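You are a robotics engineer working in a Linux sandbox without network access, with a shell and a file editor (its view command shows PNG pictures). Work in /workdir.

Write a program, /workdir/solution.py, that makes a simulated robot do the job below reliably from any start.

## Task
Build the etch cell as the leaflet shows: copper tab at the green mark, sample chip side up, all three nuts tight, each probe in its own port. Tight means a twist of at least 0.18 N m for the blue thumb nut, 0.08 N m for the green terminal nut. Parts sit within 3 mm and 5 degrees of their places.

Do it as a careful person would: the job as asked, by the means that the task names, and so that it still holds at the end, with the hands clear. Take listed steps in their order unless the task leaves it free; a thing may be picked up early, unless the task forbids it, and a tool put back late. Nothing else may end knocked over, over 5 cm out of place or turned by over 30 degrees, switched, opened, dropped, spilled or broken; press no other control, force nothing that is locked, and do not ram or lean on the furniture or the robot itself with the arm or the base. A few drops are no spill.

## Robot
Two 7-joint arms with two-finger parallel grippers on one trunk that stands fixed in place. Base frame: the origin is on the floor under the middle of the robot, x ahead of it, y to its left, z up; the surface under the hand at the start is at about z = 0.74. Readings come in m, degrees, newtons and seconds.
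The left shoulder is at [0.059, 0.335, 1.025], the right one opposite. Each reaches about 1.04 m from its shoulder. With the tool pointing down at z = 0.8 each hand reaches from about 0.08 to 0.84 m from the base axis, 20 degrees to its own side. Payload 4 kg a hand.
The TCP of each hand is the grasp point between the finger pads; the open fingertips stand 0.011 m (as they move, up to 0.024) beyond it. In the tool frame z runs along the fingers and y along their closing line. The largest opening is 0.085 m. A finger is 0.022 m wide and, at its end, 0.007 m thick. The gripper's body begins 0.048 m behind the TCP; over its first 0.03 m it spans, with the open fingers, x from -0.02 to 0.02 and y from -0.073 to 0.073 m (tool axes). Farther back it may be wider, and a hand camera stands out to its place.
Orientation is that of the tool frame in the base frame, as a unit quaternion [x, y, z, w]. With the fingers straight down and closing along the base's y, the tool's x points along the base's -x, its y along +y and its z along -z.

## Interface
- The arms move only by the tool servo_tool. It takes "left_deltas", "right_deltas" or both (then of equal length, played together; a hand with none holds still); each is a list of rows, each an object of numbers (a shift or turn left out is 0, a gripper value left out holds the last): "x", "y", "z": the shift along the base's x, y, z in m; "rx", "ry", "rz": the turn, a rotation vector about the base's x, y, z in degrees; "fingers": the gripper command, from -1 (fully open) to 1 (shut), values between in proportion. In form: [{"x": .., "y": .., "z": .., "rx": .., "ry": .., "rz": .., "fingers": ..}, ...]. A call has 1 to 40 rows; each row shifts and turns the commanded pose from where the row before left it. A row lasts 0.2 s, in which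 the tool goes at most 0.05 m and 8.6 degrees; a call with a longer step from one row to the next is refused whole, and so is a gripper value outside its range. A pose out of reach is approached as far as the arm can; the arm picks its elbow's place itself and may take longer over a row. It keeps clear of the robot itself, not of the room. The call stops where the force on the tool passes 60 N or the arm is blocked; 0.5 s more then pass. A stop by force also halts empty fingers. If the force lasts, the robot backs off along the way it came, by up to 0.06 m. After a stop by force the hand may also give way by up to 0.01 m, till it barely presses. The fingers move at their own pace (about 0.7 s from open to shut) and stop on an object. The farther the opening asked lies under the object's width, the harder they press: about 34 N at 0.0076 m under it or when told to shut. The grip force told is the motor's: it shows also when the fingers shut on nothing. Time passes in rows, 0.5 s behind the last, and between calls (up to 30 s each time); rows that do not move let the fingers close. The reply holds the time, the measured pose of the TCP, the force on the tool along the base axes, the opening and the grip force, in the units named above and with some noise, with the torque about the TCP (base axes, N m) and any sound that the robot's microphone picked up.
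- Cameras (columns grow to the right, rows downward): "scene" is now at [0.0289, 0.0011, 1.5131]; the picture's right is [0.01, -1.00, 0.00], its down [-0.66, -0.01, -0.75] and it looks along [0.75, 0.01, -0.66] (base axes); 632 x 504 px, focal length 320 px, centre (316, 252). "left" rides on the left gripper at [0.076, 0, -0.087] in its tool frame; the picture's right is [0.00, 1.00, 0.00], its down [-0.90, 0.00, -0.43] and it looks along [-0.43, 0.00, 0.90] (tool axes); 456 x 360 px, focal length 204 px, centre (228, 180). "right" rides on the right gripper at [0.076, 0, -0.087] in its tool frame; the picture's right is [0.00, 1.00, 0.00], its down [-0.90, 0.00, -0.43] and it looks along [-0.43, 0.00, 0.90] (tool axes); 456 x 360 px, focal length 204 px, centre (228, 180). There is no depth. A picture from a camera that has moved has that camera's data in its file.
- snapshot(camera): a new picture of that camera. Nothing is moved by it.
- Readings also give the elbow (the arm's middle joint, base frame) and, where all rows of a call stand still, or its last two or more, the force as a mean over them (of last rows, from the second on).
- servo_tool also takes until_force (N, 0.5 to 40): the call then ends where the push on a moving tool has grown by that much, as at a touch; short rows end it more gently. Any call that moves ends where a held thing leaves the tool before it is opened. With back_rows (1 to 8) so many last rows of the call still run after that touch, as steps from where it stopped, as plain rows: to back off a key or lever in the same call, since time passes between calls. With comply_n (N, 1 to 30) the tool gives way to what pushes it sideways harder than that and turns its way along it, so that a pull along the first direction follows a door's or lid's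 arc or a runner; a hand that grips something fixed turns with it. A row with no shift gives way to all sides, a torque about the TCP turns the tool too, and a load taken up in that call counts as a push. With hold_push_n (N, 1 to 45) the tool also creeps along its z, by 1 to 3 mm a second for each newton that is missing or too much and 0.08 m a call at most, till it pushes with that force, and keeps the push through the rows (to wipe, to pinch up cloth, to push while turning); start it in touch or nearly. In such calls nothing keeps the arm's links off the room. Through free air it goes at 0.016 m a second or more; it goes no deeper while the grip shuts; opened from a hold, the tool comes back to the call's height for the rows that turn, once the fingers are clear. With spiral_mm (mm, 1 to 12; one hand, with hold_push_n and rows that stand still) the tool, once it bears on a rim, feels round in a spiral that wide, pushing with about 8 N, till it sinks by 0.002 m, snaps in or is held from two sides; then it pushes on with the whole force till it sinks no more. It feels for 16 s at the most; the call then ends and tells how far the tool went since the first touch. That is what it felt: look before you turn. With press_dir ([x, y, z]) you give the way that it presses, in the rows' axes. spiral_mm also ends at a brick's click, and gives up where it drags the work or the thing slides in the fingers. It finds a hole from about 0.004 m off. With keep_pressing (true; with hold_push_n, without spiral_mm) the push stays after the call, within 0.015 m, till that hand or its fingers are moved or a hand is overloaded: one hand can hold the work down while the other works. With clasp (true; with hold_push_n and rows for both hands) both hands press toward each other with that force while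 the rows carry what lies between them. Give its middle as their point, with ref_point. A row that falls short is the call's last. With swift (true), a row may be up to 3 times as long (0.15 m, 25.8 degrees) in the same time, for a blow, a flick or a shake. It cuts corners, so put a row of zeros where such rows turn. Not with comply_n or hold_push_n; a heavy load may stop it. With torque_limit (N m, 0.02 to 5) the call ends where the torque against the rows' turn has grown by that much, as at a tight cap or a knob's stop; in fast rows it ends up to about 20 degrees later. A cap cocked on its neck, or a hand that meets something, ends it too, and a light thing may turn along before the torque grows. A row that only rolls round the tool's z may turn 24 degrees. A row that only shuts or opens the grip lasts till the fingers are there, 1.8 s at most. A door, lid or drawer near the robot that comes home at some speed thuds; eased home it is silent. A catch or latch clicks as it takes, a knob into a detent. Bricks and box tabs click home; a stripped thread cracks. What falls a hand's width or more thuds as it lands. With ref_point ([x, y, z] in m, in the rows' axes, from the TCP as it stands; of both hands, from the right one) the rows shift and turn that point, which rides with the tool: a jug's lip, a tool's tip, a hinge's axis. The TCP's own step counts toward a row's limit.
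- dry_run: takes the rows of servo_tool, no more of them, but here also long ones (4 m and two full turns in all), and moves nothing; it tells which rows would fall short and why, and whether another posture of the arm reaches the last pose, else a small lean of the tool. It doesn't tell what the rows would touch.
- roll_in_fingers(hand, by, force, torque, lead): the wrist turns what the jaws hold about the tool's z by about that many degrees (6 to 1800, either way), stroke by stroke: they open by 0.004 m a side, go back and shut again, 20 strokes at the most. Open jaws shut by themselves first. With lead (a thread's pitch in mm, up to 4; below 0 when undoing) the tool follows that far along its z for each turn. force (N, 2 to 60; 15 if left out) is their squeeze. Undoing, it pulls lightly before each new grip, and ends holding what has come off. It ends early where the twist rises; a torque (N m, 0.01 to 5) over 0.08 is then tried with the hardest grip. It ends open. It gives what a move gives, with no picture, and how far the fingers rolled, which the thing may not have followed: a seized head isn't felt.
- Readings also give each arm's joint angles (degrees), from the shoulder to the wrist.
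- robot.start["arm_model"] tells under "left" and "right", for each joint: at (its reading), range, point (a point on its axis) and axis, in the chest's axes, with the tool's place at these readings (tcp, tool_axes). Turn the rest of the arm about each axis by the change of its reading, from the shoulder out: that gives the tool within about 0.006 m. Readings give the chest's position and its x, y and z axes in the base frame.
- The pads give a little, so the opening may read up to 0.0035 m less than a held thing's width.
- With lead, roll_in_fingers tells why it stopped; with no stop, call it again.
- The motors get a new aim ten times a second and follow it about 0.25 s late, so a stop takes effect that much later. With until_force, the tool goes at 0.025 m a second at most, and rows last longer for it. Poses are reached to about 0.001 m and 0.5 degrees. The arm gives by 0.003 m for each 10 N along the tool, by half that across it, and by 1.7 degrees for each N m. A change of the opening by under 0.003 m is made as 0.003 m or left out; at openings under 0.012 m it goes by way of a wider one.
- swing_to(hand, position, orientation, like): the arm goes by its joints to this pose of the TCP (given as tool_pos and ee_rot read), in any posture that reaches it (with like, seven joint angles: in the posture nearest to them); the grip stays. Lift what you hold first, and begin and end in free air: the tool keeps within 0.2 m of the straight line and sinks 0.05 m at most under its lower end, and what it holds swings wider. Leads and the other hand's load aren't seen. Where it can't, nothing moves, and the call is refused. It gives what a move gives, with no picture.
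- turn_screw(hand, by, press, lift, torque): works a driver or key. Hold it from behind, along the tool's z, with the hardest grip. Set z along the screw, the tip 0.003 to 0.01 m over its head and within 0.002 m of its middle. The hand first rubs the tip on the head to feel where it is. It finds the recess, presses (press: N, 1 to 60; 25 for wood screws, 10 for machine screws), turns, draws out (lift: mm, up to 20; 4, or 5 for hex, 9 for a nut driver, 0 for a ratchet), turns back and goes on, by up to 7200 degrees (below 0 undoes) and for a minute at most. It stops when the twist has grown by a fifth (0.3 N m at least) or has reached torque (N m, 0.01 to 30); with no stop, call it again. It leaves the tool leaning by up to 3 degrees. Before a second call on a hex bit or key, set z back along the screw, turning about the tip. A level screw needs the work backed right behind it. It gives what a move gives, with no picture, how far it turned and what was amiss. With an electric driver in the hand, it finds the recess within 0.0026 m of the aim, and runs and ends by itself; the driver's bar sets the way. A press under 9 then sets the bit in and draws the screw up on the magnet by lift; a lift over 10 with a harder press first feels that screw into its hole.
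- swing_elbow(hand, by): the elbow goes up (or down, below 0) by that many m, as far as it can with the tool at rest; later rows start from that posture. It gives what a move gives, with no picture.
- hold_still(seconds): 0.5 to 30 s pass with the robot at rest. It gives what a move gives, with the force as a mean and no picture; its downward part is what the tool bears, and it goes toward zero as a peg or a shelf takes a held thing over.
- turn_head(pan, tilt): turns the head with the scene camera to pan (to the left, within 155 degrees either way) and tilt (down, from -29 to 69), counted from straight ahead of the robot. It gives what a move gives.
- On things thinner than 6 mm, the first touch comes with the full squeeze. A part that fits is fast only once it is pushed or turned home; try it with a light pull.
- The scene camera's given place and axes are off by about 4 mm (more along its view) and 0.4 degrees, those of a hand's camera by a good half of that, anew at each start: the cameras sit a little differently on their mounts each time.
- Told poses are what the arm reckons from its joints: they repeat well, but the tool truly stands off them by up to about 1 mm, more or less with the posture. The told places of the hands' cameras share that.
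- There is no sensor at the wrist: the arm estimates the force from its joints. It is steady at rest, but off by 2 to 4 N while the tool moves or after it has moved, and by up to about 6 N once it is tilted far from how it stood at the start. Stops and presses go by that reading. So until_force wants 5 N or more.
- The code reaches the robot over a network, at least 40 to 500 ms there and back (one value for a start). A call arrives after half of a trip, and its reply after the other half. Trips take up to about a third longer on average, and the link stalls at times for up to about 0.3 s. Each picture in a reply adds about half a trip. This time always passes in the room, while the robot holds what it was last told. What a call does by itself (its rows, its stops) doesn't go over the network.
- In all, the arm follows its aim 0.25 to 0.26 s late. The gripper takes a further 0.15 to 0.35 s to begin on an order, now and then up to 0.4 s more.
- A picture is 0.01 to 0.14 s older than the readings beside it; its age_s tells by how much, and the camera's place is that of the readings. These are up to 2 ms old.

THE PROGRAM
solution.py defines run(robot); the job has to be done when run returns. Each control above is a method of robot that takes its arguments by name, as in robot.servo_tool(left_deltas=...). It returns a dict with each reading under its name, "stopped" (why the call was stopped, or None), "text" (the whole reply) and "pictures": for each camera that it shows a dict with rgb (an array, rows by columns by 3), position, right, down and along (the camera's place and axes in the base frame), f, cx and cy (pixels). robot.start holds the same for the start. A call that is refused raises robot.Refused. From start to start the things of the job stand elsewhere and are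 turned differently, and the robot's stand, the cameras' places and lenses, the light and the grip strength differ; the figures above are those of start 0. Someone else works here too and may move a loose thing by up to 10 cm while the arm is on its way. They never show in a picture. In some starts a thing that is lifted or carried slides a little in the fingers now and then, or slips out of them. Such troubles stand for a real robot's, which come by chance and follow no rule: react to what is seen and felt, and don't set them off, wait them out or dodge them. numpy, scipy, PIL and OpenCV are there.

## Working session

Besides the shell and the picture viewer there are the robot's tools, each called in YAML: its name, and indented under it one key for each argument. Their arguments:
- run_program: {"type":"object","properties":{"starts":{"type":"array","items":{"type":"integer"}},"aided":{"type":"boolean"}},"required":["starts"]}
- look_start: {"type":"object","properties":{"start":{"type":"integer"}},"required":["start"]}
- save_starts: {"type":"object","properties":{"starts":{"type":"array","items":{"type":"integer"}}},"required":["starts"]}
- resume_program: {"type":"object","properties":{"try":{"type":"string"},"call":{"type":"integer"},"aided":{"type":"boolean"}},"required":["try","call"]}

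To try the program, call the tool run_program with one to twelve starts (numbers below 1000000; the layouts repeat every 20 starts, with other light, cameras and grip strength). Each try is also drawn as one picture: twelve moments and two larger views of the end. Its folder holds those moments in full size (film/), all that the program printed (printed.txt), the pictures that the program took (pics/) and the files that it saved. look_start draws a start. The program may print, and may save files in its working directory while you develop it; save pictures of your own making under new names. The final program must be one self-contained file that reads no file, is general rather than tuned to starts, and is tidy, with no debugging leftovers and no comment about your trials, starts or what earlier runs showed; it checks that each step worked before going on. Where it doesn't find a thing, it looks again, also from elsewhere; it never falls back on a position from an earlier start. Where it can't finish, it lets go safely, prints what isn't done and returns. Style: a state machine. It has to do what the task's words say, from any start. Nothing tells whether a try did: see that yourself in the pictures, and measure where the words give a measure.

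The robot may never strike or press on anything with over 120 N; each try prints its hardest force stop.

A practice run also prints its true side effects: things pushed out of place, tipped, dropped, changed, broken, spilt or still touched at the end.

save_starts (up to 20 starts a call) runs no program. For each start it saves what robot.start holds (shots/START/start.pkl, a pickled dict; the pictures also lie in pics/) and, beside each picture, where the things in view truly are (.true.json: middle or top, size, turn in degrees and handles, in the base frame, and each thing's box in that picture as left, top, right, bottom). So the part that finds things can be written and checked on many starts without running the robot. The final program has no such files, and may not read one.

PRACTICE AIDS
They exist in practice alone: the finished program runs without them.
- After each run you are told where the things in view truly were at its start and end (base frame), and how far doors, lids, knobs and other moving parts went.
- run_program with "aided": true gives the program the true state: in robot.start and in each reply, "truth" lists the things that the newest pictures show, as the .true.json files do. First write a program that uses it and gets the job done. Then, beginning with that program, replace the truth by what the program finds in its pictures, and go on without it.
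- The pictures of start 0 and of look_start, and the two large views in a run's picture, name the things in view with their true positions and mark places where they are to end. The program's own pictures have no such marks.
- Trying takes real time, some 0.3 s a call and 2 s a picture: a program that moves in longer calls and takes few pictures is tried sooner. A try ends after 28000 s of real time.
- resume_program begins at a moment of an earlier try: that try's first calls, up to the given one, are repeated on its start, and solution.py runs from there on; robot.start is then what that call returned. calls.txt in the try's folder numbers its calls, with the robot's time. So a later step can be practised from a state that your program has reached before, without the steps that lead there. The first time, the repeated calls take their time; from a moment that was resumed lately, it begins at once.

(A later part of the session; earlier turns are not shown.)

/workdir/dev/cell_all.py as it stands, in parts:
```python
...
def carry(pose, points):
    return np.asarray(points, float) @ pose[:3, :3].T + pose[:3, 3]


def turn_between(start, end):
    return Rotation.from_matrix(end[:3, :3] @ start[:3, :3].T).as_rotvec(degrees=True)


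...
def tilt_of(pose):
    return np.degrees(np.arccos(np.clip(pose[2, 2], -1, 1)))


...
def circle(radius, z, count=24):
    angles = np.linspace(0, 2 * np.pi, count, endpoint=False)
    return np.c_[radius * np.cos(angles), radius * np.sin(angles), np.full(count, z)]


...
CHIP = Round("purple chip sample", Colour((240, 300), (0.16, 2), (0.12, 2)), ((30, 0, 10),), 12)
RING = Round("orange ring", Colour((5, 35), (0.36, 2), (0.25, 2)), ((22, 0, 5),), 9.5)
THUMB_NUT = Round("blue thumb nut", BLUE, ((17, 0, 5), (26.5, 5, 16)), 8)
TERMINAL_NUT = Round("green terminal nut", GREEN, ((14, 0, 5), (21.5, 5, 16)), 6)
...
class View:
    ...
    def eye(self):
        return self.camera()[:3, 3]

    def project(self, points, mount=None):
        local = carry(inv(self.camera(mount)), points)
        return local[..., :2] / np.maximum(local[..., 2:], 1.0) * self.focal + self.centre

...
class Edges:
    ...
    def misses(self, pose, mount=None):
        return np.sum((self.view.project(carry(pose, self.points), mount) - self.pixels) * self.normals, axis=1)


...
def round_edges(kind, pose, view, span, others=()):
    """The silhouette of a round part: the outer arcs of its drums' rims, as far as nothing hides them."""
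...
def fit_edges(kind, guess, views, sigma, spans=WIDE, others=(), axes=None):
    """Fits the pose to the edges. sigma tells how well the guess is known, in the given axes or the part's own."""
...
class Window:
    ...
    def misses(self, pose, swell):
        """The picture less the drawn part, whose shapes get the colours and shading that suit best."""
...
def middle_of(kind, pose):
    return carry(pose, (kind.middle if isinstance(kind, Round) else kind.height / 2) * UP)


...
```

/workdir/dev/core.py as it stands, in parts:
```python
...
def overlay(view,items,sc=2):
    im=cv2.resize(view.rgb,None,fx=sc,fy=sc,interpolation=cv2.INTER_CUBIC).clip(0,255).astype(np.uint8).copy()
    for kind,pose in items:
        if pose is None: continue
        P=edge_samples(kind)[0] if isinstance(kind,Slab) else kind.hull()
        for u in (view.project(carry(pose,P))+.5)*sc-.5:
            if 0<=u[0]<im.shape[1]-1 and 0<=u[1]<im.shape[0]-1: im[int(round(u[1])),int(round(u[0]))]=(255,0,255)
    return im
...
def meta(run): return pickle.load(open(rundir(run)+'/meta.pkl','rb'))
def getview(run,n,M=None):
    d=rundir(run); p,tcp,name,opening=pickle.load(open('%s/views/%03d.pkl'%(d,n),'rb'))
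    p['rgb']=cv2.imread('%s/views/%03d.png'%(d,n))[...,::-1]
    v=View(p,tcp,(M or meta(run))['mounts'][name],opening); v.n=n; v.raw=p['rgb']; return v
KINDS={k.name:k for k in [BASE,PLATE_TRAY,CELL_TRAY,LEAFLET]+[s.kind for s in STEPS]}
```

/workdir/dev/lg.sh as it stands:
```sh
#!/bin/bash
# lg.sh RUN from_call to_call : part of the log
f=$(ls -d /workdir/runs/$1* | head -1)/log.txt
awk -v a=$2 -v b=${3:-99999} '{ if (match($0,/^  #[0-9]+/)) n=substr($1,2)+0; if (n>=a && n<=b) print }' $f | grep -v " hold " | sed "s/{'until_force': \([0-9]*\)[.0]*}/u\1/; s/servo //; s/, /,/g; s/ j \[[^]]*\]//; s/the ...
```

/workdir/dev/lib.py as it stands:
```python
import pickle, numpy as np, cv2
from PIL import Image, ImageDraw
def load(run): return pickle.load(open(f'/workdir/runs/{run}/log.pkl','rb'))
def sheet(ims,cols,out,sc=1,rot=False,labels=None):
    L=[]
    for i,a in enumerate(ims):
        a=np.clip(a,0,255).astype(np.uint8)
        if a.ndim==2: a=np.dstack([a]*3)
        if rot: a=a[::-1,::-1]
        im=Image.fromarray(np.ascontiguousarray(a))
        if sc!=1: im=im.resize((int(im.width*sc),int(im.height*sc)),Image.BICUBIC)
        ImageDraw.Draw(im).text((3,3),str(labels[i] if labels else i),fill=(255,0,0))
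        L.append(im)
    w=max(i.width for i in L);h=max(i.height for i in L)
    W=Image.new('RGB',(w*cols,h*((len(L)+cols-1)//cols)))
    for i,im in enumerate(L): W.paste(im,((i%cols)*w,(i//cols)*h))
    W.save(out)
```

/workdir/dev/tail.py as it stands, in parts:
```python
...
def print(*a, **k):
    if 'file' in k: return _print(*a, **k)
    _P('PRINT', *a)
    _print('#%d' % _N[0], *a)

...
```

run_program:
  starts: [20,21,22,23,25,26,35,39]

```text
start 20: the program ran to its end; ended at 2053 s after 1003 calls; force stops 0; side effects: none; picture: runs/018_start20/film.png
truly, at the start (base frame, m): etch cell base middle [0.64, -0.029, 0.779], turned -91.0 degrees; copper contact plate middle [0.571, 0.235, 0.765], turned -90.0 degrees; beige sample plate middle [0.672, 0.235, 0.761], turned -90.0 degrees; purple chip sample middle [0.525, 0.155, 0.753], turned -90.0 degrees; black seal plate middle [0.75, 0.235, 0.758], turned -90.0 degrees; white cell body middle [0.685, -0.295, 0.775], turned -90.0 degrees; orange spacer ring middle [0.597, -0.332, 0.75], turned -105.0 degrees; orange spacer ring middle [0.6, -0.379, 0.75], turned -90.0 degrees; grey cell lid middle [0.595, -0.233, 0.756], turned -90.0 degrees; red counter electrode middle [0.762, -0.317, 0.787], turned -90.0 degrees; blue reference electrode middle [0.762, -0.229, 0.787], turned -90.0 degrees; black heat probe middle [0.762, -0.361, 0.787], turned -90.0 degrees; yellow gas tube middle [0.762, -0.273, 0.787], turned -90.0 degrees; blue thumb nut middle [0.507, -0.273, 0.756], turned 14.0 degrees; blue thumb nut middle [0.535, -0.381, 0.756], turned 90.0 degrees; green terminal nut middle [0.48, 0.326, 0.75], turned -164.0 degrees
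truly, at the end (base frame, m): etch cell base middle [0.64, -0.029, 0.779], turned -91.0 degrees; beige sample plate middle [0.64, -0.03, 0.771], turned -91.0 degrees; white cell body middle [0.64, -0.029, 0.808], turned -91.0 degrees; grey cell lid middle [0.641, -0.029, 0.838], turned -91.0 degrees; red counter electrode middle [0.731, -0.343, 0.755], turned -180.0 degrees; blue thumb nut middle [0.641, 0.057, 0.806], turned 28.0 degrees; blue thumb nut middle [0.639, -0.115, 0.806], turned 91.0 degrees; green terminal nut middle [0.584, -0.029, 0.774], turned 176.0 degrees; probe parts board middle [0.64, -0.295, 0.767], turned -90.0 degrees; plate parts board middle [0.64, 0.235, 0.748], turned -90.0 degrees
#180 LENIENT purple chip sample it is not seen in its seat
#327 orange ring: it does not go in
#384 blue thumb nut: it is no longer where it was seen
#749 yellow probe: looking for it
#941 red probe: it does not go in
#953 red probe: looking for it
#960 red probe: no way was found to take it
#967 red probe: no way was found to take it
#1002 red probe: no way was found to take it
#1003 Not done: red probe.
steps done 14 calls 1003 real 4041 cpu 76 MB 131

start 21: the program ran to its end; ended at 2415 s after 837 calls; force stops 0; side effects: none; picture: runs/018_start21/film.png
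truly, at the start (base frame, m): etch cell base middle [0.667, -0.028, 0.779], turned -89.0 degrees; copper contact plate middle [0.576, 0.301, 0.765], turned -98.0 degrees; beige sample plate middle [0.672, 0.235, 0.761], turned -90.0 degrees; purple chip sample middle [0.525, 0.155, 0.753], turned -90.0 degrees; black seal plate middle [0.75, 0.235, 0.758], turned -90.0 degrees; white cell body middle [0.685, -0.295, 0.775], turned -90.0 degrees; orange spacer ring middle [0.608, -0.341, 0.75], turned 25.0 degrees; orange spacer ring middle [0.58, -0.394, 0.75], turned -122.0 degrees; grey cell lid middle [0.595, -0.233, 0.756], turned -90.0 degrees; red counter electrode middle [0.762, -0.317, 0.787], turned -90.0 degrees; blue reference electrode middle [0.762, -0.229, 0.787], turned -90.0 degrees; black heat probe middle [0.762, -0.361, 0.787], turned -90.0 degrees; yellow gas tube middle [0.762, -0.273, 0.787], turned -90.0 degrees; blue thumb nut middle [0.535, -0.323, 0.756], turned 90.0 degrees; blue thumb nut middle [0.535, -0.381, 0.756], turned 90.0 degrees; green terminal nut middle [0.466, 0.357, 0.75], turned 79.0 degrees
truly, at the end (base frame, m): etch cell base middle [0.667, -0.028, 0.779], turned -90.0 degrees; copper contact plate middle [0.642, -0.028, 0.77], turned -90.0 degrees; beige sample plate middle [0.667, -0.028, 0.771], turned -89.0 degrees; white cell body middle [0.667, -0.028, 0.808], turned -90.0 degrees; grey cell lid middle [0.595, -0.233, 0.756], turned -90.0 degrees; blue thumb nut middle [0.666, 0.058, 0.806], turned 110.0 degrees; blue thumb nut middle [0.667, -0.114, 0.806], turned 76.0 degrees; green terminal nut middle [0.49, -0.002, 0.75], turned -30.0 degrees; probe parts board middle [0.64, -0.295, 0.767], turned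 -90.0 degrees; plate parts board middle [0.64, 0.235, 0.748], turned -90.0 degrees
not found in survey ['beige sample plate']
#96 beige sample plate: looking for it
#157 purple chip sample: it does not sit in the fingers as it should
#484 blue thumb nut: it does not go in
#612 blue thumb nut: it does not get tight
#704 green terminal nut: it does not sit in the fingers as it should
#744 green terminal nut: looking for it
#756 green terminal nut: it is no longer where it was seen
#766 green terminal nut: looking for it
#778 green terminal nut: it is no longer where it was seen
not found in survey ['green terminal nut']
#809 green terminal nut: looking for it
#836 green terminal nut: it is nowhere to be seen
#837 Not done: green terminal nut, grey lid, yellow probe, black probe, blue probe, red probe.
steps done 9 calls 837 real 5053 cpu 103 MB 130

start 22: the program ran to its end; ended at 534 s after 257 calls; force stops 0; side effects: none; picture: runs/018_start22/film.png
truly, at the start (base frame, m): etch cell base middle [0.676, -0.035, 0.779], turned -85.0 degrees; copper contact plate middle [0.564, 0.269, 0.765], turned -90.0 degrees; beige sample plate middle [0.665, 0.269, 0.761], turned -90.0 degrees; purple chip sample middle [0.518, 0.189, 0.753], turned -90.0 degrees; black seal plate middle [0.743, 0.27, 0.758], turned -90.0 degrees; white cell body middle [0.685, -0.295, 0.775], turned -90.0 degrees; orange spacer ring middle [0.509, -0.259, 0.75], turned 151.0 degrees; orange spacer ring middle [0.611, -0.389, 0.75], turned 65.0 degrees; grey cell lid middle [0.595, -0.233, 0.756], turned -90.0 degrees; red counter electrode middle [0.762, -0.317, 0.787], turned -90.0 degrees; blue reference electrode middle [0.762, -0.229, 0.787], turned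 -90.0 degrees; black heat probe middle [0.762, -0.361, 0.787], turned -90.0 degrees; yellow gas tube middle [0.762, -0.273, 0.787], turned -90.0 degrees; blue thumb nut middle [0.535, -0.323, 0.756], turned 90.0 degrees; blue thumb nut middle [0.559, -0.39, 0.756], turned 135.0 degrees; green terminal nut middle [0.518, 0.349, 0.756], turned 90.0 degrees
truly, at the end (base frame, m): etch cell base middle [0.676, -0.035, 0.779], turned -85.0 degrees; copper contact plate middle [0.653, -0.037, 0.77], turned -85.0 degrees; beige sample plate middle [0.676, -0.035, 0.771], turned -85.0 degrees; purple chip sample middle [0.518, 0.19, 0.753], turned -90.0 degrees; black seal plate middle [0.743, 0.27, 0.758], turned -90.0 degrees; white cell body middle [0.685, -0.295, 0.775], turned -90.0 degrees; orange spacer ring middle [0.509, -0.259, 0.75], turned 151.0 degrees; orange spacer ring middle [0.611, -0.389, 0.75], turned 65.0 degrees; grey cell lid middle [0.595, -0.233, 0.756], turned -90.0 degrees; black heat probe middle [0.762, -0.361, 0.787], turned -90.0 degrees; blue thumb nut middle [0.535, -0.323, 0.756], turned 90.0 degrees; blue thumb nut middle [0.559, -0.39, 0.756], turned 135.0 degrees; green terminal nut middle [0.518, 0.349, 0.756], turned 90.0 degrees; plate parts board middle [0.633, 0.269, 0.748], turned -90.0 degrees; probe parts board middle [0.64, -0.295, 0.767], turned -90.0 degrees
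#150 purple chip sample: it does not sit in the fingers as it should
#174 purple chip sample: it does not sit in the fingers as it should
#198 purple chip sample: it does not sit in the fingers as it should
#250 purple chip sample: it does not sit in the fingers as it should
#257 Not done: purple chip sample, black seal plate, white cell body, orange ring, orange ring, blue thumb nut, blue thumb nut, green terminal nut, grey lid, yellow probe, black probe, blue probe, red probe.
steps done 2 calls 257 real 601 cpu 42 MB 130

start 23: the program ran to its end; ended at 528 s after 257 calls; force stops 0; side effects: none; picture: runs/018_start23/film.png
truly, at the start (base frame, m): etch cell base middle [0.654, -0.038, 0.779], turned -90.0 degrees; copper contact plate middle [0.572, 0.272, 0.765], turned -93.0 degrees; beige sample plate middle [0.673, 0.266, 0.761], turned -93.0 degrees; purple chip sample middle [0.521, 0.195, 0.753], turned -93.0 degrees; black seal plate middle [0.75, 0.262, 0.758], turned -93.0 degrees; white cell body middle [0.685, -0.295, 0.775], turned -90.0 degrees; orange spacer ring middle [0.487, -0.427, 0.742], turned -122.0 degrees; orange spacer ring middle [0.615, -0.367, 0.75], turned 125.0 degrees; grey cell lid middle [0.595, -0.233, 0.756], turned -90.0 degrees; red counter electrode middle [0.762, -0.317, 0.787], turned -90.0 degrees; blue reference electrode middle [0.762, -0.229, 0.787], turned -90.0 degrees; black heat probe middle [0.762, -0.361, 0.787], turned -90.0 degrees; yellow gas tube middle [0.762, -0.273, 0.787], turned -90.0 degrees; blue thumb nut middle [0.526, -0.276, 0.756], turned 67.0 degrees; blue thumb nut middle [0.535, -0.381, 0.756], turned 90.0 degrees; green terminal nut middle [0.531, 0.355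, 0.756], turned 87.0 degrees
truly, at the end (base frame, m): etch cell base middle [0.654, -0.038, 0.779], turned -90.0 degrees; copper contact plate middle [0.63, -0.038, 0.77], turned -90.0 degrees; beige sample plate middle [0.654, -0.038, 0.771], turned -90.0 degrees; purple chip sample middle [0.522, 0.195, 0.753], turned -94.0 degrees; black seal plate middle [0.75, 0.262, 0.758], turned -93.0 degrees; white cell body middle [0.685, -0.295, 0.775], turned -90.0 degrees; orange spacer ring middle [0.487, -0.427, 0.742], turned -122.0 degrees; orange spacer ring middle [0.615, -0.367, 0.75], turned 125.0 degrees; grey cell lid middle [0.595, -0.233, 0.756], turned -90.0 degrees; blue thumb nut middle [0.526, -0.276, 0.756], turned 67.0 degrees; blue thumb nut middle [0.535, -0.381, 0.756], turned 90.0 degrees; green terminal nut middle [0.531, 0.355, 0.756], turned 87.0 degrees; probe parts board middle [0.64, -0.295, 0.767], turned -90.0 degrees; plate parts board middle [0.641, 0.268, 0.748], turned -93.0 degrees
#150 purple chip sample: it does not sit in the fingers as it should
#174 purple chip sample: it does not sit in the fingers as it should
#198 purple chip sample: it does not sit in the fingers as it should
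#250 purple chip sample: it does not sit in the fingers as it should
#257 Not done: purple chip sample, black seal plate, white cell body, orange ring, orange ring, blue thumb nut, blue thumb nut, green terminal nut, grey lid, yellow probe, black probe, blue probe, red probe.
steps done 2 calls 257 real 606 cpu 47 MB 130

start 25: the program ran to its end; ended at 488 s after 257 calls; force stops 0; side effects: none; picture: runs/018_start25/film.png
truly, at the start (base frame, m): etch cell base middle [0.644, -0.023, 0.779], turned -95.0 degrees; copper contact plate middle [0.567, 0.264, 0.765], turned -87.0 degrees; beige sample plate middle [0.668, 0.269, 0.761], turned -87.0 degrees; purple chip sample middle [0.525, 0.182, 0.753], turned -87.0 degrees; black seal plate middle [0.746, 0.273, 0.758], turned -87.0 degrees; white cell body middle [0.685, -0.295, 0.775], turned -90.0 degrees; orange spacer ring middle [0.574, -0.312, 0.75], turned -8.0 degrees; orange spacer ring middle [0.6, -0.397, 0.75], turned -21.0 degrees; grey cell lid middle [0.595, -0.233, 0.756], turned -90.0 degrees; red counter electrode middle [0.762, -0.317, 0.787], turned -90.0 degrees; blue reference electrode middle [0.762, -0.229, 0.787], turned -90.0 degrees; black heat probe middle [0.762, -0.361, 0.787], turned -90.0 degrees; yellow gas tube middle [0.762, -0.273, 0.787], turned -90.0 degrees; blue thumb nut middle [0.48, -0.363, 0.75], turned -111.0 degrees; blue thumb nut middle [0.535, -0.381, 0.756], turned 90.0 degrees; green terminal nut middle [0.517, 0.342, 0.756], turned 93.0 degrees
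truly, at the end (base frame, m): etch cell base middle [0.644, -0.023, 0.779], turned -95.0 degrees; copper contact plate middle [0.62, -0.021, 0.77], turned -96.0 degrees; beige sample plate middle [0.643, -0.023, 0.771], turned -95.0 degrees; purple chip sample middle [0.526, 0.183, 0.753], turned -87.0 degrees; black seal plate middle [0.746, 0.273, 0.758], turned -87.0 degrees; white cell body middle [0.685, -0.295, 0.775], turned -90.0 degrees; orange spacer ring middle [0.574, -0.312, 0.75], turned -8.0 degrees; orange spacer ring middle [0.6, -0.397, 0.75], turned -21.0 degrees; grey cell lid middle [0.595, -0.233, 0.756], turned -90.0 degrees; red counter electrode middle [0.762, -0.317, 0.787], turned -90.0 degrees; blue reference electrode middle [0.762, -0.229, 0.787], turned -90.0 degrees; black heat probe middle [0.762, -0.361, 0.787], turned -90.0 degrees; yellow gas tube middle [0.762, -0.273, 0.787], turned -90.0 degrees; blue thumb nut middle [0.48, -0.363, 0.75], turned -111.0 degrees; blue thumb nut middle [0.535, -0.381, 0.756], turned 90.0 degrees; green terminal nut middle [0.517, 0.342, 0.756], turned 93.0 degrees
#150 purple chip sample: it does not sit in the fingers as it should
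#174 purple chip sample: it does not sit in the fingers as it should
#198 purple chip sample: it does not sit in the fingers as it should
#250 purple chip sample: it does not sit in the fingers as it should
#257 Not done: purple chip sample, black seal plate, white cell body, orange ring, orange ring, blue thumb nut, blue thumb nut, green terminal nut, grey lid, yellow probe, black probe, blue probe, red probe.
steps done 2 calls 257 real 568 cpu 48 MB 130

start 26: the program ran to its end; ended at 473 s after 252 calls; force stops 0; side effects: none; picture: runs/018_start26/film.png
truly, at the start (base frame, m): etch cell base middle [0.668, -0.092, 0.779], turned -90.0 degrees; copper contact plate middle [0.553, 0.298, 0.761], turned 98.0 degrees; beige sample plate middle [0.672, 0.185, 0.761], turned -90.0 degrees; purple chip sample middle [0.525, 0.105, 0.753], turned -90.0 degrees; black seal plate middle [0.75, 0.185, 0.758], turned -90.0 degrees; white cell body middle [0.685, -0.345, 0.775], turned -90.0 degrees; orange spacer ring middle [0.6, -0.373, 0.75], turned -90.0 degrees; orange spacer ring middle [0.6, -0.429, 0.75], turned -90.0 degrees; grey cell lid middle [0.595, -0.283, 0.756], turned -90.0 degrees; red counter electrode middle [0.762, -0.367, 0.787], turned -90.0 degrees; blue reference electrode middle [0.762, -0.279, 0.787], turned -90.0 degrees; black heat probe middle [0.762, -0.411, 0.787], turned -90.0 degrees; yellow gas tube middle [0.762, -0.323, 0.787], turned -90.0 degrees; blue thumb nut middle [0.515, -0.336, 0.756], turned 99.0 degrees; blue thumb nut middle [0.613, -0.527, 0.748], turned -94.0 degrees; green terminal nut middle [0.813, 0.155, 0.75], turned 78.0 degrees
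truly, at the end (base frame, m): etch cell base middle [0.668, -0.092, 0.779], turned -90.0 degrees; copper contact plate middle [0.645, -0.092, 0.77], turned -90.0 degrees; beige sample plate middle [0.668, -0.092, 0.771], turned -90.0 degrees; purple chip sample middle [0.525, 0.105, 0.753], turned -90.0 degrees; black seal plate middle [0.75, 0.185, 0.758], turned -90.0 degrees; white cell body middle [0.685, -0.345, 0.775], turned -90.0 degrees; orange spacer ring middle [0.6, -0.373, 0.75], turned -90.0 degrees; orange spacer ring middle [0.6, -0.429, 0.75], turned -90.0 degrees; grey cell lid middle [0.595, -0.283, 0.756], turned -90.0 degrees; blue thumb nut middle [0.515, -0.336, 0.756], turned 99.0 degrees; blue thumb nut middle [0.613, -0.527, 0.748], turned -94.0 degrees; probe parts board middle [0.64, -0.345, 0.767], turned -90.0 degrees
#175 purple chip sample: it is no longer where it was seen
#190 purple chip sample: it is no longer where it was seen
#205 purple chip sample: it is no longer where it was seen
not found in survey ['green terminal nut']
#248 purple chip sample: it is no longer where it was seen
#252 Not done: purple chip sample, black seal plate, white cell body, orange ring, orange ring, blue thumb nut, blue thumb nut, green terminal nut, grey lid, yellow probe, black probe, blue probe, red probe.
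steps done 2 calls 252 real 559 cpu 69 MB 129

start 35: the program ran to its end; ended at 532 s after 292 calls; force stops 0; side effects: none; picture: runs/018_start35/film.png
truly, at the start (base frame, m): etch cell base middle [0.634, -0.033, 0.779], turned -90.0 degrees; copper contact plate middle [0.547, 0.261, 0.765], turned -94.0 degrees; beige sample plate middle [0.648, 0.255, 0.761], turned -94.0 degrees; purple chip sample middle [0.497, 0.184, 0.753], turned -94.0 degrees; black seal plate middle [0.726, 0.25, 0.758], turned -94.0 degrees; white cell body middle [0.685, -0.295, 0.775], turned -90.0 degrees; orange spacer ring middle [0.627, -0.333, 0.75], turned 110.0 degrees; orange spacer ring middle [0.6, -0.379, 0.75], turned -90.0 degrees; grey cell lid middle [0.595, -0.233, 0.756], turned -90.0 degrees; red counter electrode middle [0.762, -0.317, 0.787], turned -90.0 degrees; blue reference electrode middle [0.762, -0.229, 0.787], turned -90.0 degrees; black heat probe middle [0.762, -0.361, 0.787], turned -90.0 degrees; yellow gas tube middle [0.762, -0.273, 0.787], turned -90.0 degrees; blue thumb nut middle [0.511, -0.312, 0.756], turned -84.0 degrees; blue thumb nut middle [0.535, -0.381, 0.756], turned 90.0 degrees; green terminal nut middle [0.507, 0.344, 0.756], turned 86.0 degrees
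truly, at the end (base frame, m): etch cell base middle [0.634, -0.033, 0.779], turned -90.0 degrees; copper contact plate middle [0.61, -0.034, 0.77], turned -90.0 degrees; beige sample plate middle [0.635, -0.032, 0.771], turned -90.0 degrees; purple chip sample middle [0.497, 0.184, 0.753], turned -100.0 degrees; black seal plate middle [0.726, 0.25, 0.758], turned -94.0 degrees; white cell body middle [0.685, -0.295, 0.775], turned -90.0 degrees; orange spacer ring middle [0.6, -0.379, 0.75], turned -90.0 degrees; grey cell lid middle [0.595, -0.233, 0.756], turned -90.0 degrees; blue thumb nut middle [0.511, -0.312, 0.756], turned -84.0 degrees; blue thumb nut middle [0.535, -0.381, 0.756], turned 90.0 degrees; green terminal nut middle [0.507, 0.344, 0.756], turned 86.0 degrees; plate parts board middle [0.616, 0.257, 0.748], turned -94.0 degrees; probe parts board middle [0.64, -0.295, 0.767], turned -90.0 degrees
#41 copper plate: the base was not seen
#182 purple chip sample: it does not sit in the fingers as it should
#209 purple chip sample: it does not sit in the fingers as it should
#233 purple chip sample: it does not sit in the fingers as it should
#285 purple chip sample: it does not sit in the fingers as it should
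#292 Not done: purple chip sample, black seal plate, white cell body, orange ring, orange ring, blue thumb nut, blue thumb nut, green terminal nut, grey lid, yellow probe, black probe, blue probe, red probe.
steps done 2 calls 292 real 594 cpu 42 MB 129

start 39: the program ran to its end; ended at 2022 s after 933 calls; force stops 0; side effects: none; picture: runs/018_start39/film.png
truly, at the start (base frame, m): etch cell base middle [0.634, -0.037, 0.779], turned -94.0 degrees; copper contact plate middle [0.571, 0.235, 0.765], turned -90.0 degrees; beige sample plate middle [0.672, 0.235, 0.761], turned -90.0 degrees; purple chip sample middle [0.525, 0.155, 0.753], turned -90.0 degrees; black seal plate middle [0.75, 0.235, 0.758], turned -90.0 degrees; white cell body middle [0.685, -0.295, 0.775], turned -90.0 degrees; orange spacer ring middle [0.577, -0.326, 0.75], turned -66.0 degrees; orange spacer ring middle [0.536, -0.26, 0.75], turned 127.0 degrees; grey cell lid middle [0.595, -0.233, 0.756], turned -90.0 degrees; red counter electrode middle [0.762, -0.317, 0.787], turned -90.0 degrees; blue reference electrode middle [0.762, -0.229, 0.787], turned -90.0 degrees; black heat probe middle [0.762, -0.361, 0.787], turned -90.0 degrees; yellow gas tube middle [0.762, -0.273, 0.787], turned -90.0 degrees; blue thumb nut middle [0.535, -0.323, 0.756], turned 90.0 degrees; blue thumb nut middle [0.519, -0.379, 0.756], turned 31.0 degrees; green terminal nut middle [0.48, 0.265, 0.748], turned 158.0 degrees
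truly, at the end (base frame, m): etch cell base middle [0.634, -0.037, 0.779], turned -93.0 degrees; copper contact plate middle [0.61, -0.035, 0.77], turned -94.0 degrees; beige sample plate middle [0.634, -0.037, 0.771], turned -94.0 degrees; white cell body middle [0.634, -0.038, 0.808], turned -93.0 degrees; grey cell lid middle [0.634, -0.038, 0.838], turned -93.0 degrees; red counter electrode middle [0.762, -0.317, 0.787], turned -90.0 degrees; blue reference electrode middle [0.762, -0.229, 0.787], turned -90.0 degrees; black heat probe middle [0.714, -0.378, 0.755], turned -107.0 degrees; yellow gas tube middle [0.632, -0.073, 0.839], turned -41.0 degrees; blue thumb nut middle [0.639, 0.049, 0.806], turned 111.0 degrees; blue thumb nut middle [0.629, -0.123, 0.806], turned 52.0 degrees; green terminal nut middle [0.578, -0.033, 0.774], turned 123.0 degrees; probe parts board middle [0.64, -0.295, 0.767], turned -90.0 degrees; plate parts board middle [0.64, 0.233, 0.748], turned -90.0 degrees
not found in survey ['beige sample plate']
#93 beige sample plate: looking for it
#187 LENIENT purple chip sample it is not seen in its seat
#836 black probe: it does not go in
#863 black probe: it does not sit in the fingers as it should
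#882 black probe: it is no longer where it was seen
#929 black probe: the fingers did not get hold of it
#933 Not done: black probe, blue probe, red probe.
steps done 12 calls 933 real 4098 cpu 61 MB 132
```

```bash
cd /workdir; for s in 20 21 22 23 25 26 35 39; do echo "-- $s"; grep -E "(edge|round|any) purple" runs/018_start$s/log.txt | cut -c5-130 | sed 's/purple chip sample//' | head -$([ $s = 20 -o $s = 39 -o $s = 21 ] && echo 10 || echo 4) | tail -n +2; done; cd dev; cat zoom.py
```

```text
-- 20
any  [140, 137] q0.94 [525.0 155.4 747.3 y0.0 t0.0] d(-0.07 0.32 -0.69 | 0.0 0.0 0.0)
round  [145] q0.93 [525.0 155.8 748.0 y-90.0 t0.0] d(-0.33 -0.03 0.00 | 0.0 0.0 0.0)
edge  [151] q0.82 [525.1 155.7 803.0 y-89.9 t0.1] d(-0.07 -0.01 -0.00 | 0.0 0.0 0.0)
edge  [154] q0.70 [640.1 -29.9 842.6 y-74.9 t0.2] d(0.05 0.00 -0.00 | -0.0 0.0 0.0)
edge  [157] q1.00 [639.6 -27.1 781.4 y-74.9 t0.2] d(-0.31 0.01 0.00 | 0.0 0.0 -0.0)
edge  [160] q0.97 [640.6 -28.2 780.5 y-74.9 t0.2] d(0.02 -0.01 0.00 | 0.0 -0.0 -0.0)
edge  [163] q0.95 [640.3 -28.3 778.9 y-74.9 t0.4] d(0.00 -0.01 -0.00 | -0.0 -0.0 0.0)
edge  [166] q0.97 [640.4 -28.2 777.9 y-74.9 t0.4] d(-0.15 0.01 -0.00 | -0.0 -0.0 0.0)
edge  [169] q0.97 [639.9 -28.4 773.2 y-75.4 t0.2] d(-0.26 0.02 0.00 | -0.0 -0.0 0.0)
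-- 21
any  [143, 140] q0.94 [525.2 154.7 748.3 y0.0 t0.0] d(0.73 0.22 0.34 | 0.0 0.0 0.0)
round  [148] q0.74 [525.3 155.0 748.0 y-90.0 t0.0] d(-0.25 0.08 0.00 | 0.0 0.0 0.0)
edge  [154] q0.69 [525.6 154.9 802.7 y-90.2 t0.2] d(0.05 -0.01 0.00 | 0.0 0.0 0.0)
edge  [157] q0.57 [666.2 -29.1 842.9 y-90.2 t0.2] d(-0.00 0.02 -0.00 | -0.0 -0.0 0.0)
any  [170, 167] q0.94 [525.1 154.3 746.7 y0.0 t0.0] d(-0.22 -0.60 -1.59 | 0.0 0.0 0.0)
round  [175] q0.88 [525.1 154.8 748.0 y-90.0 t0.0] d(-0.46 -0.04 0.00 | 0.0 0.0 0.0)
edge  [181] q0.62 [524.7 154.6 802.5 y-89.9 t0.0] d(-0.17 -0.01 0.00 | -0.0 -0.0 0.0)
edge  [184] q0.64 [667.1 -29.3 843.4 y-89.9 t0.0] d(0.06 -0.00 -0.00 | 0.0 0.0 -0.0)
edge  [187] q0.85 [667.2 -29.0 780.8 y-89.9 t0.0] d(-0.28 -0.02 0.00 | 0.0 0.0 -0.0)
-- 22
any  [139, 136] q0.95 [517.5 188.4 749.0 y0.0 t0.0] d(-0.25 0.44 1.02 | 0.0 0.0 0.0)
round  [144] q0.96 [517.7 188.8 748.0 y90.0 t0.0] d(0.39 -0.24 0.00 | 0.0 0.0 0.0)
edge  [150] q0.60 [517.7 189.8 802.7 y90.2 t0.0] d(1.06 0.00 -0.09 | -0.0 0.0 -0.0)
-- 23
any  [139, 136] q0.93 [521.4 195.2 748.3 y0.0 t0.0] d(-0.10 -0.21 0.34 | 0.0 0.0 0.0)
round  [144] q0.95 [521.2 194.9 748.0 y90.0 t0.0] d(-0.33 0.28 0.00 | 0.0 0.0 0.0)
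edge  [150] q0.55 [520.7 195.9 803.3 y90.0 t0.2] d(0.21 0.01 0.00 | 0.0 0.0 -0.0)
-- 25
any  [139, 136] q0.94 [524.6 181.8 749.4 y0.0 t0.0] d(-0.34 0.05 1.37 | 0.0 0.0 0.0)
round  [144] q0.96 [524.5 182.7 748.0 y90.0 t0.0] d(0.90 0.18 0.00 | 0.0 0.0 0.0)
edge  [150] q0.53 [524.7 183.7 802.8 y90.1 t0.1] d(1.13 -0.00 0.00 | 0.0 -0.0 0.0)
-- 26
any  [170, 167] q0.95 [524.9 104.7 747.6 y0.0 t0.0] d(-0.18 -0.42 -0.43 | 0.0 0.0 0.0)
round  [175] q0.31 [524.8 104.7 748.0 y-90.0 t0.0] d(-0.01 -0.11 0.00 | 0.0 0.0 0.0)
any  [185, 182] q0.93 [524.8 104.7 747.8 y0.0 t0.0] d(-0.14 0.05 -0.15 | 0.0 0.0 0.0)
-- 35
any  [165, 168] q0.95 [496.4 183.2 747.5 y0.0 t0.0] d(0.70 -0.94 -0.54 | 0.0 0.0 0.0)
round  [173] q0.71 [496.5 183.5 748.0 y-90.0 t0.0] d(-0.28 0.14 0.00 | 0.0 0.0 0.0)
edge  [179] q0.62 [496.3 183.3 802.5 y-90.4 t0.2] d(0.42 -0.02 0.00 | 0.0 -0.0 0.0)
-- 39
any  [150, 153] q0.94 [524.8 154.8 747.9 y0.0 t0.0] d(-0.07 0.63 -0.12 | 0.0 0.0 0.0)
round  [158] q0.94 [524.7 155.3 748.0 y-90.0 t0.0] d(-0.41 -0.09 0.00 | 0.0 0.0 0.0)
edge  [164] q0.95 [524.9 154.9 803.1 y-90.1 t0.1] d(-0.04 -0.01 0.00 | 0.0 0.0 -0.0)
edge  [167] q0.85 [633.2 -37.7 842.7 y-90.1 t0.1] d(0.07 -0.01 -0.00 | -0.0 0.0 -0.0)
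edge  [170] q1.00 [633.2 -35.4 781.7 y-90.1 t0.1] d(-0.38 0.04 0.00 | 0.0 -0.0 -0.0)
edge  [173] q1.00 [634.2 -36.4 780.0 y-90.1 t0.1] d(-0.02 -0.01 0.00 | -0.0 -0.0 -0.0)
edge  [176] q1.00 [633.8 -35.6 773.5 y-90.1 t0.1] d(-0.26 -0.02 0.00 | 0.0 0.0 0.0)
edge  [184, 187] q0.96 [633.8 -36.6 767.9 y-93.9 t5.8] d(-0.19 -0.11 1.78 | 0.9 -5.8 0.0)
# zoom.py RUN cols half scale n[n]... : crops round the fingertips (rotated 180); suffix n = no overlay
from core import *
run=int(sys.argv[1]); M=meta(run); ims=[]; half=int(sys.argv[3]); sc=float(sys.argv[4])
for a in sys.argv[5:]:
    n=int(a.rstrip('n')); v=getview(run,n,M); last={}
    for name,k,ns,G,P,q in M['fits']:
        if n in ns and (q>.3 or k not in last): last[k]=P
    v.rgb=np.float32(v.raw)
    im=overlay(v,[] if 'n' in a else [(KINDS[k],P) for k,P in last.items()],sc)
    c=v.project(carry(v.tool,[(0,0,float(os.environ.get('Z',28)))]))[0]
    x,y=(int((t)*sc) for t in c); h=int(half*sc)
    ims.append(im[y-h:y+h,x-h:x+h])
sheet(ims,int(sys.argv[2]),'/workdir/pics/a.png',1,True,sys.argv[5:])
```

```bash
cd /workdir/dev; cat > crop.py <<'E'
# crop.py BATCH cols half scale start:n[:kindprefix][n]... : crops round the fitted part; magenta = model, yellow = traced edges; 'n' suffix = bare
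from core import *
B=sys.argv[1]; half=int(sys.argv[3]); sc=float(sys.argv[4]); ims=[]; lab=[]
for a in sys.argv[5:]:
    bare=a.endswith('!'); p=a.rstrip('!').split(':'); run='%s_start%s'%(B,p[0]); n=int(p[1]); M=meta(run); v=getview(run,n,M)
    fs=[f for f in M['fits'] if n in f[2] and (f[1].startswith(p[2]) if len(p)>2 else f[1]!='base')]
    if fs and len(p)==2: fs=[f for f in fs if f[1]==fs[0][1]]
    if fs: k=KINDS[fs[-1][1]]; P=fs[-1][4]; c=v.project(middle_of(k,P)); q=fs[-1][5]
    else: k=None; c=v.project(carry(v.tool,(0,0,28))); q=0
    e=k and not bare and (slab_edges if isinstance(k,Slab) else round_edges)(k,P,v,2)
    v.rgb=np.float32(v.raw); im=overlay(v,[(k,P)] if e else [],sc)
    if e:
        for u in (e.pixels+.5)*sc-.5: cv2.circle(im,tuple(np.int32(np.round(u))),1,(255,255,0),-1)
    h=int(half*sc); im=cv2.copyMakeBorder(im,h,h,h,h,0); x,y=np.int32(np.clip(c,0,(455,359))*sc)
    ims.append(im[y:y+2*h,x:x+2*h]); lab.append('%s q%.2f'%(a,q))
sheet(ims,int(sys.argv[2]),'/workdir/pics/a.png',1,True,lab)
E
python3 crop.py 018 5 40 4 22:150! 22:150 25:150 35:179 21:157 26:175! 26:175 20:154 39:184 39:187
```

```text
(no output)
```

View /workdir/pics/a.png

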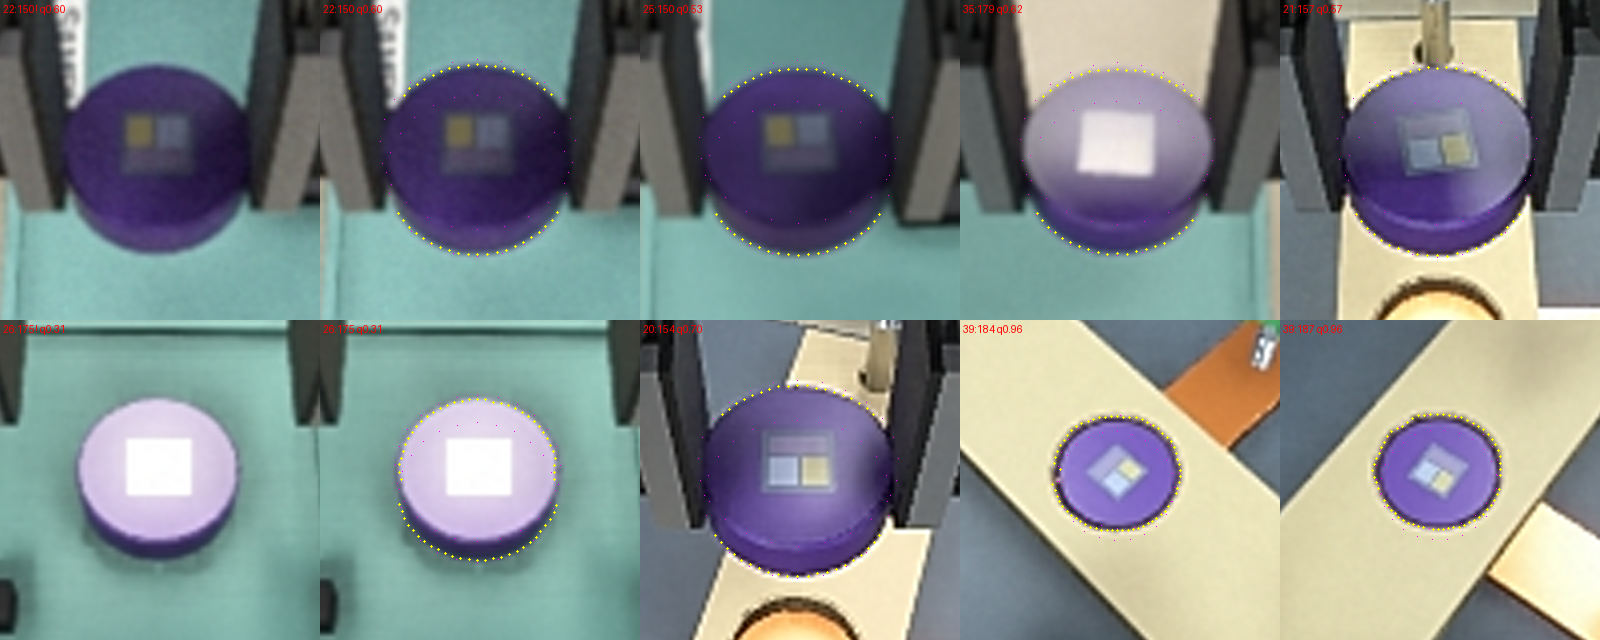

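```bash
cd /workdir/dev; cat > t8.py <<'E'
from core import *
for s,n in ((22,150),(22,174),(23,150),(25,150),(35,179),(21,154),(21,157),(21,187),(20,151),(20,154),(20,157),(20,166),(39,164),(39,167),(39,170),(26,175),(22,144),(20,145)):
    run='018_start%d'%s; M=meta(run); v=getview(run,n,M); f=[f for f in M['fits'] if f[2]==[n] and f[1].startswith('purple')][0]; P=f[4]
    e=round_edges(CHIP,P,v,3); m=e.misses(P); top=e.points[:,2]>5
    g=fit_edges(CHIP,P,[v],(3,.3,4,0,0,0),axes=P); h=fit_edges(CHIP,P,[v],(3,.3,0,0,15,0),axes=P)
    print(s,n,'q%.2f'%f[5],'top %.2f bot %.2f n %d/%d'%(np.median(m[top]),np.median(m[~top]),len(m),e.sought),'open %.1f'%M['meta'][n][1],'| free z',(inv(P)@g.pose)[:3,3],'q%.2f'%g.quality,'| free pitch %.1f q%.2f'%(turn_between(np.eye(4),inv(P)@h.pose)[1],h.quality))
E
python3 t8.py; dev=1; ./lg.sh 018_start22 140 150 150
```

```text
22 150 q0.60 top 1.43 bot 0.37 n 40/40 open 30.0 | free z [ 1.91 -0.01 -4.12] q1.00 | free pitch 9.7 q1.00
22 174 q0.55 top 1.57 bot 0.33 n 40/40 open 30.0 | free z [ 1.97 -0.02 -4.26] q1.00 | free pitch 10.1 q1.00
23 150 q0.55 top 1.64 bot 0.31 n 40/40 open 30.0 | free z [ 2.2  -0.06 -3.87] q1.00 | free pitch 7.7 q1.00
25 150 q0.53 top 1.98 bot 0.27 n 40/40 open 30.1 | free z [ 2.62 -0.09 -4.74] q1.00 | free pitch 9.0 q1.00
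35 179 q0.62 top 1.42 bot 0.37 n 39/39 open 30.0 | free z [ 2.13 -0.03 -3.88] q1.00 | free pitch 8.2 q0.92
21 154 q0.69 top 1.42 bot 0.31 n 40/40 open 29.9 | free z [ 2.    0.03 -3.54] q1.00 | free pitch 7.5 q0.95
21 157 q0.57 top 1.52 bot 0.35 n 40/40 open 29.7 | free z [ 2.25  0.02 -4.  ] q1.00 | free pitch 8.2 q1.00
21 187 q0.85 top 1.18 bot 0.38 n 39/39 open 29.7 | free z [ 1.89  0.02 -3.26] q1.00 | free pitch 6.8 q1.00
20 151 q0.82 top 1.16 bot 0.39 n 40/40 open 30.0 | free z [ 1.86 -0.01 -3.28] q1.00 | free pitch 7.2 q1.00
20 154 q0.70 top 1.33 bot 0.38 n 40/40 open 30.0 | free z [ 1.97 -0.03 -3.53] q1.00 | free pitch 7.6 q1.00
20 157 q1.00 top 1.00 bot 0.47 n 40/40 open 30.0 | free z [ 1.82 -0.05 -3.06] q1.00 | free pitch 6.7 q1.00
20 166 q0.97 top 0.82 bot 0.61 n 40/40 open 30.0 | free z [ 1.99 -0.06 -3.08] q1.00 | free pitch 6.9 q1.00
39 164 q0.95 top 1.05 bot 0.43 n 40/40 open 30.1 | free z [ 1.94 -0.04 -3.25] q1.00 | free pitch 6.7 q1.00
39 167 q0.85 top 1.19 bot 0.43 n 40/40 open 30.1 | free z [ 2.08 -0.05 -3.55] q1.00 | free pitch 7.2 q1.00
39 170 q1.00 top 0.71 bot 0.54 n 39/39 open 30.1 | free z [ 1.88 -0.01 -2.92] q1.00 | free pitch 5.7 q1.00
26 175 q0.31 top 1.22 bot 0.34 n 62/62 open 40.5 | free z [ 2.38 -0.06 -5.39] q0.32 | free pitch 26.1 q0.00
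22 144 q0.96 top 0.41 bot 0.77 n 62/62 open 39.6 | free z [ 1.69 -0.01 -3.39] q1.00 | free pitch 11.9 q1.00
20 145 q0.93 top 1.27 bot 0.38 n 62/62 open 40.1 | free z [ 2.53 -0.06 -5.89] q0.95 | free pitch 27.4 q0.57
  #140 dry every row is in reach
== PICK purple chip sample call 140 real 327
    plan left seat grip (-1.99 0.00 -27.78 | 0.0 5.0 0.0) take [517.5 190.4 775.8 y90.0 t5.0] leave [674.5 -34.2 800.9 y120.0 t5.0]
  #141 t288 l n1  pos [514.2,178.9,868.7] F [0.2,-0.8,-0.3] open 39.6 gf 0 
  #142 t292 l n11  pos [517.8,191.0,806.0] F [-0.5,-0.4,1.5] open 39.6 gf 0 
    round purple chip sample [144] q0.96 [517.7 188.8 748.0 y90.0 t0.0] d(0.39 -0.24 0.00 | 0.0 0.0 0.0)
  #145 t296 l n7 u7 pos [517.8,190.5,778.4] F [-0.6,0.0,1.7] open 39.6 gf 0 
  #146 t298 l n4 u7 pos [517.7,190.9,774.3] F [-1.7,0.1,1.0] open 39.6 gf 0 
  #147 t299 l n1  pos [517.7,190.9,774.4] F [-0.5,0.4,1.3] open 30.0 gf 43 
  #148 t301 l n7  pos [517.6,190.9,829.1] F [-1.7,-0.8,-2.4] open 30.0 gf 43 
    edge purple chip sample [150] q0.60 [517.7 189.8 802.7 y90.2 t0.0] d(1.06 0.00 -0.09 | -0.0 0.0 -0.0)
PRINT purple chip sample: it does not sit in the fingers as it should
== RECOVER purple chip sample call 150 real 346
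```

```bash
cd /workdir/dev; cat > t8.py <<'E'
from core import *
from scipy.optimize import least_squares
def dims(kind,sets,drum):
    d,lo,hi=kind.drums[drum]; out=[]
    for run,ns,P in sets:
        M=meta(run); vs=[getview(run,n,M) for n in ns]
        P=fit_edges(kind,P,vs,(2,2,0,0,0,0),(3,2)).pose
        E=[round_edges(kind,P,v,3) for v in vs]
        def res(x):
            r=[]
            for e in E:
                p=e.points.copy(); own=np.abs(norm(p[:,:2],axis=1)-d/2)<.01; top=own&(p[:,2]>hi-.1); bot=own&~top
                p[top,:2]*=(d/2+x[2])/(d/2); p[top,2]+=x[3]; p[bot,:2]*=(d/2+x[4])/(d/2); p[bot,2]+=x[5]
                r.append(np.sum((e.view.project(carry(P,p)+(x[0],x[1],0))-e.pixels)*e.normals,axis=1)[own])
            return np.append(np.concatenate(r),.3*x[2:])
        s=least_squares(res,np.zeros(6),loss='cauchy',f_scale=.4); out.append([*s.x[2:],np.median(abs(s.fun))])
    out=np.array(out); print(kind.name,len(out),'dr_top dz_top dr_bot dz_bot res',np.median(out,axis=0),out.std(axis=0))
for kind,drum in ((CHIP,0),(RING,0),(THUMB_NUT,1),(TERMINAL_NUT,1)):
    sets=[]
    for run in ['018_start%d'%s for s in (20,21,22,23,25,26,35,39)]+['017']:
        F=[f for f in meta(run)['fits'] if f[1]==kind.name]
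        for a,b in zip(F,F[1:]):
            if a[0]=='any' and b[0]=='round' and len(a[2])==2 and tilt_of(b[4])<1 and abs(b[4][2,3]-748)<.1: sets.append((run,a[2]+b[2],b[4]))
    dims(kind,sets[:14],drum)
E
python3 t8.py; python3 - <<'E'
import json,glob
for t in json.load(open(glob.glob('/workdir/shots/2/pics/*scene.true.json')[0])): print(t['name'],t['size'],t['foot_top_z'])
E
```

```text
purple chip sample 14 dr_top dz_top dr_bot dz_bot res [-0.08 -0.87 -0.15  1.27  0.13] [0.19 0.58 0.07 0.75 0.05]
orange ring 7 dr_top dz_top dr_bot dz_bot res [-0.06 -0.01 -0.61 -0.68  0.15] [0.07 0.23 0.13 0.3  0.03]
blue thumb nut 9 dr_top dz_top dr_bot dz_bot res [ 0.02  0.04 -0.55 -1.37  0.16] [0.06 0.28 0.36 1.04 0.04]
green terminal nut 10 dr_top dz_top dr_bot dz_bot res [-0.13  0.49 -0.17 -0.08  0.12] [0.03 0.22 0.1  0.45 0.03]Traceback (most recent call last):
  File "<stdin>", line 2, in <module>
TypeError: string indices must be integers, not 'str'
```

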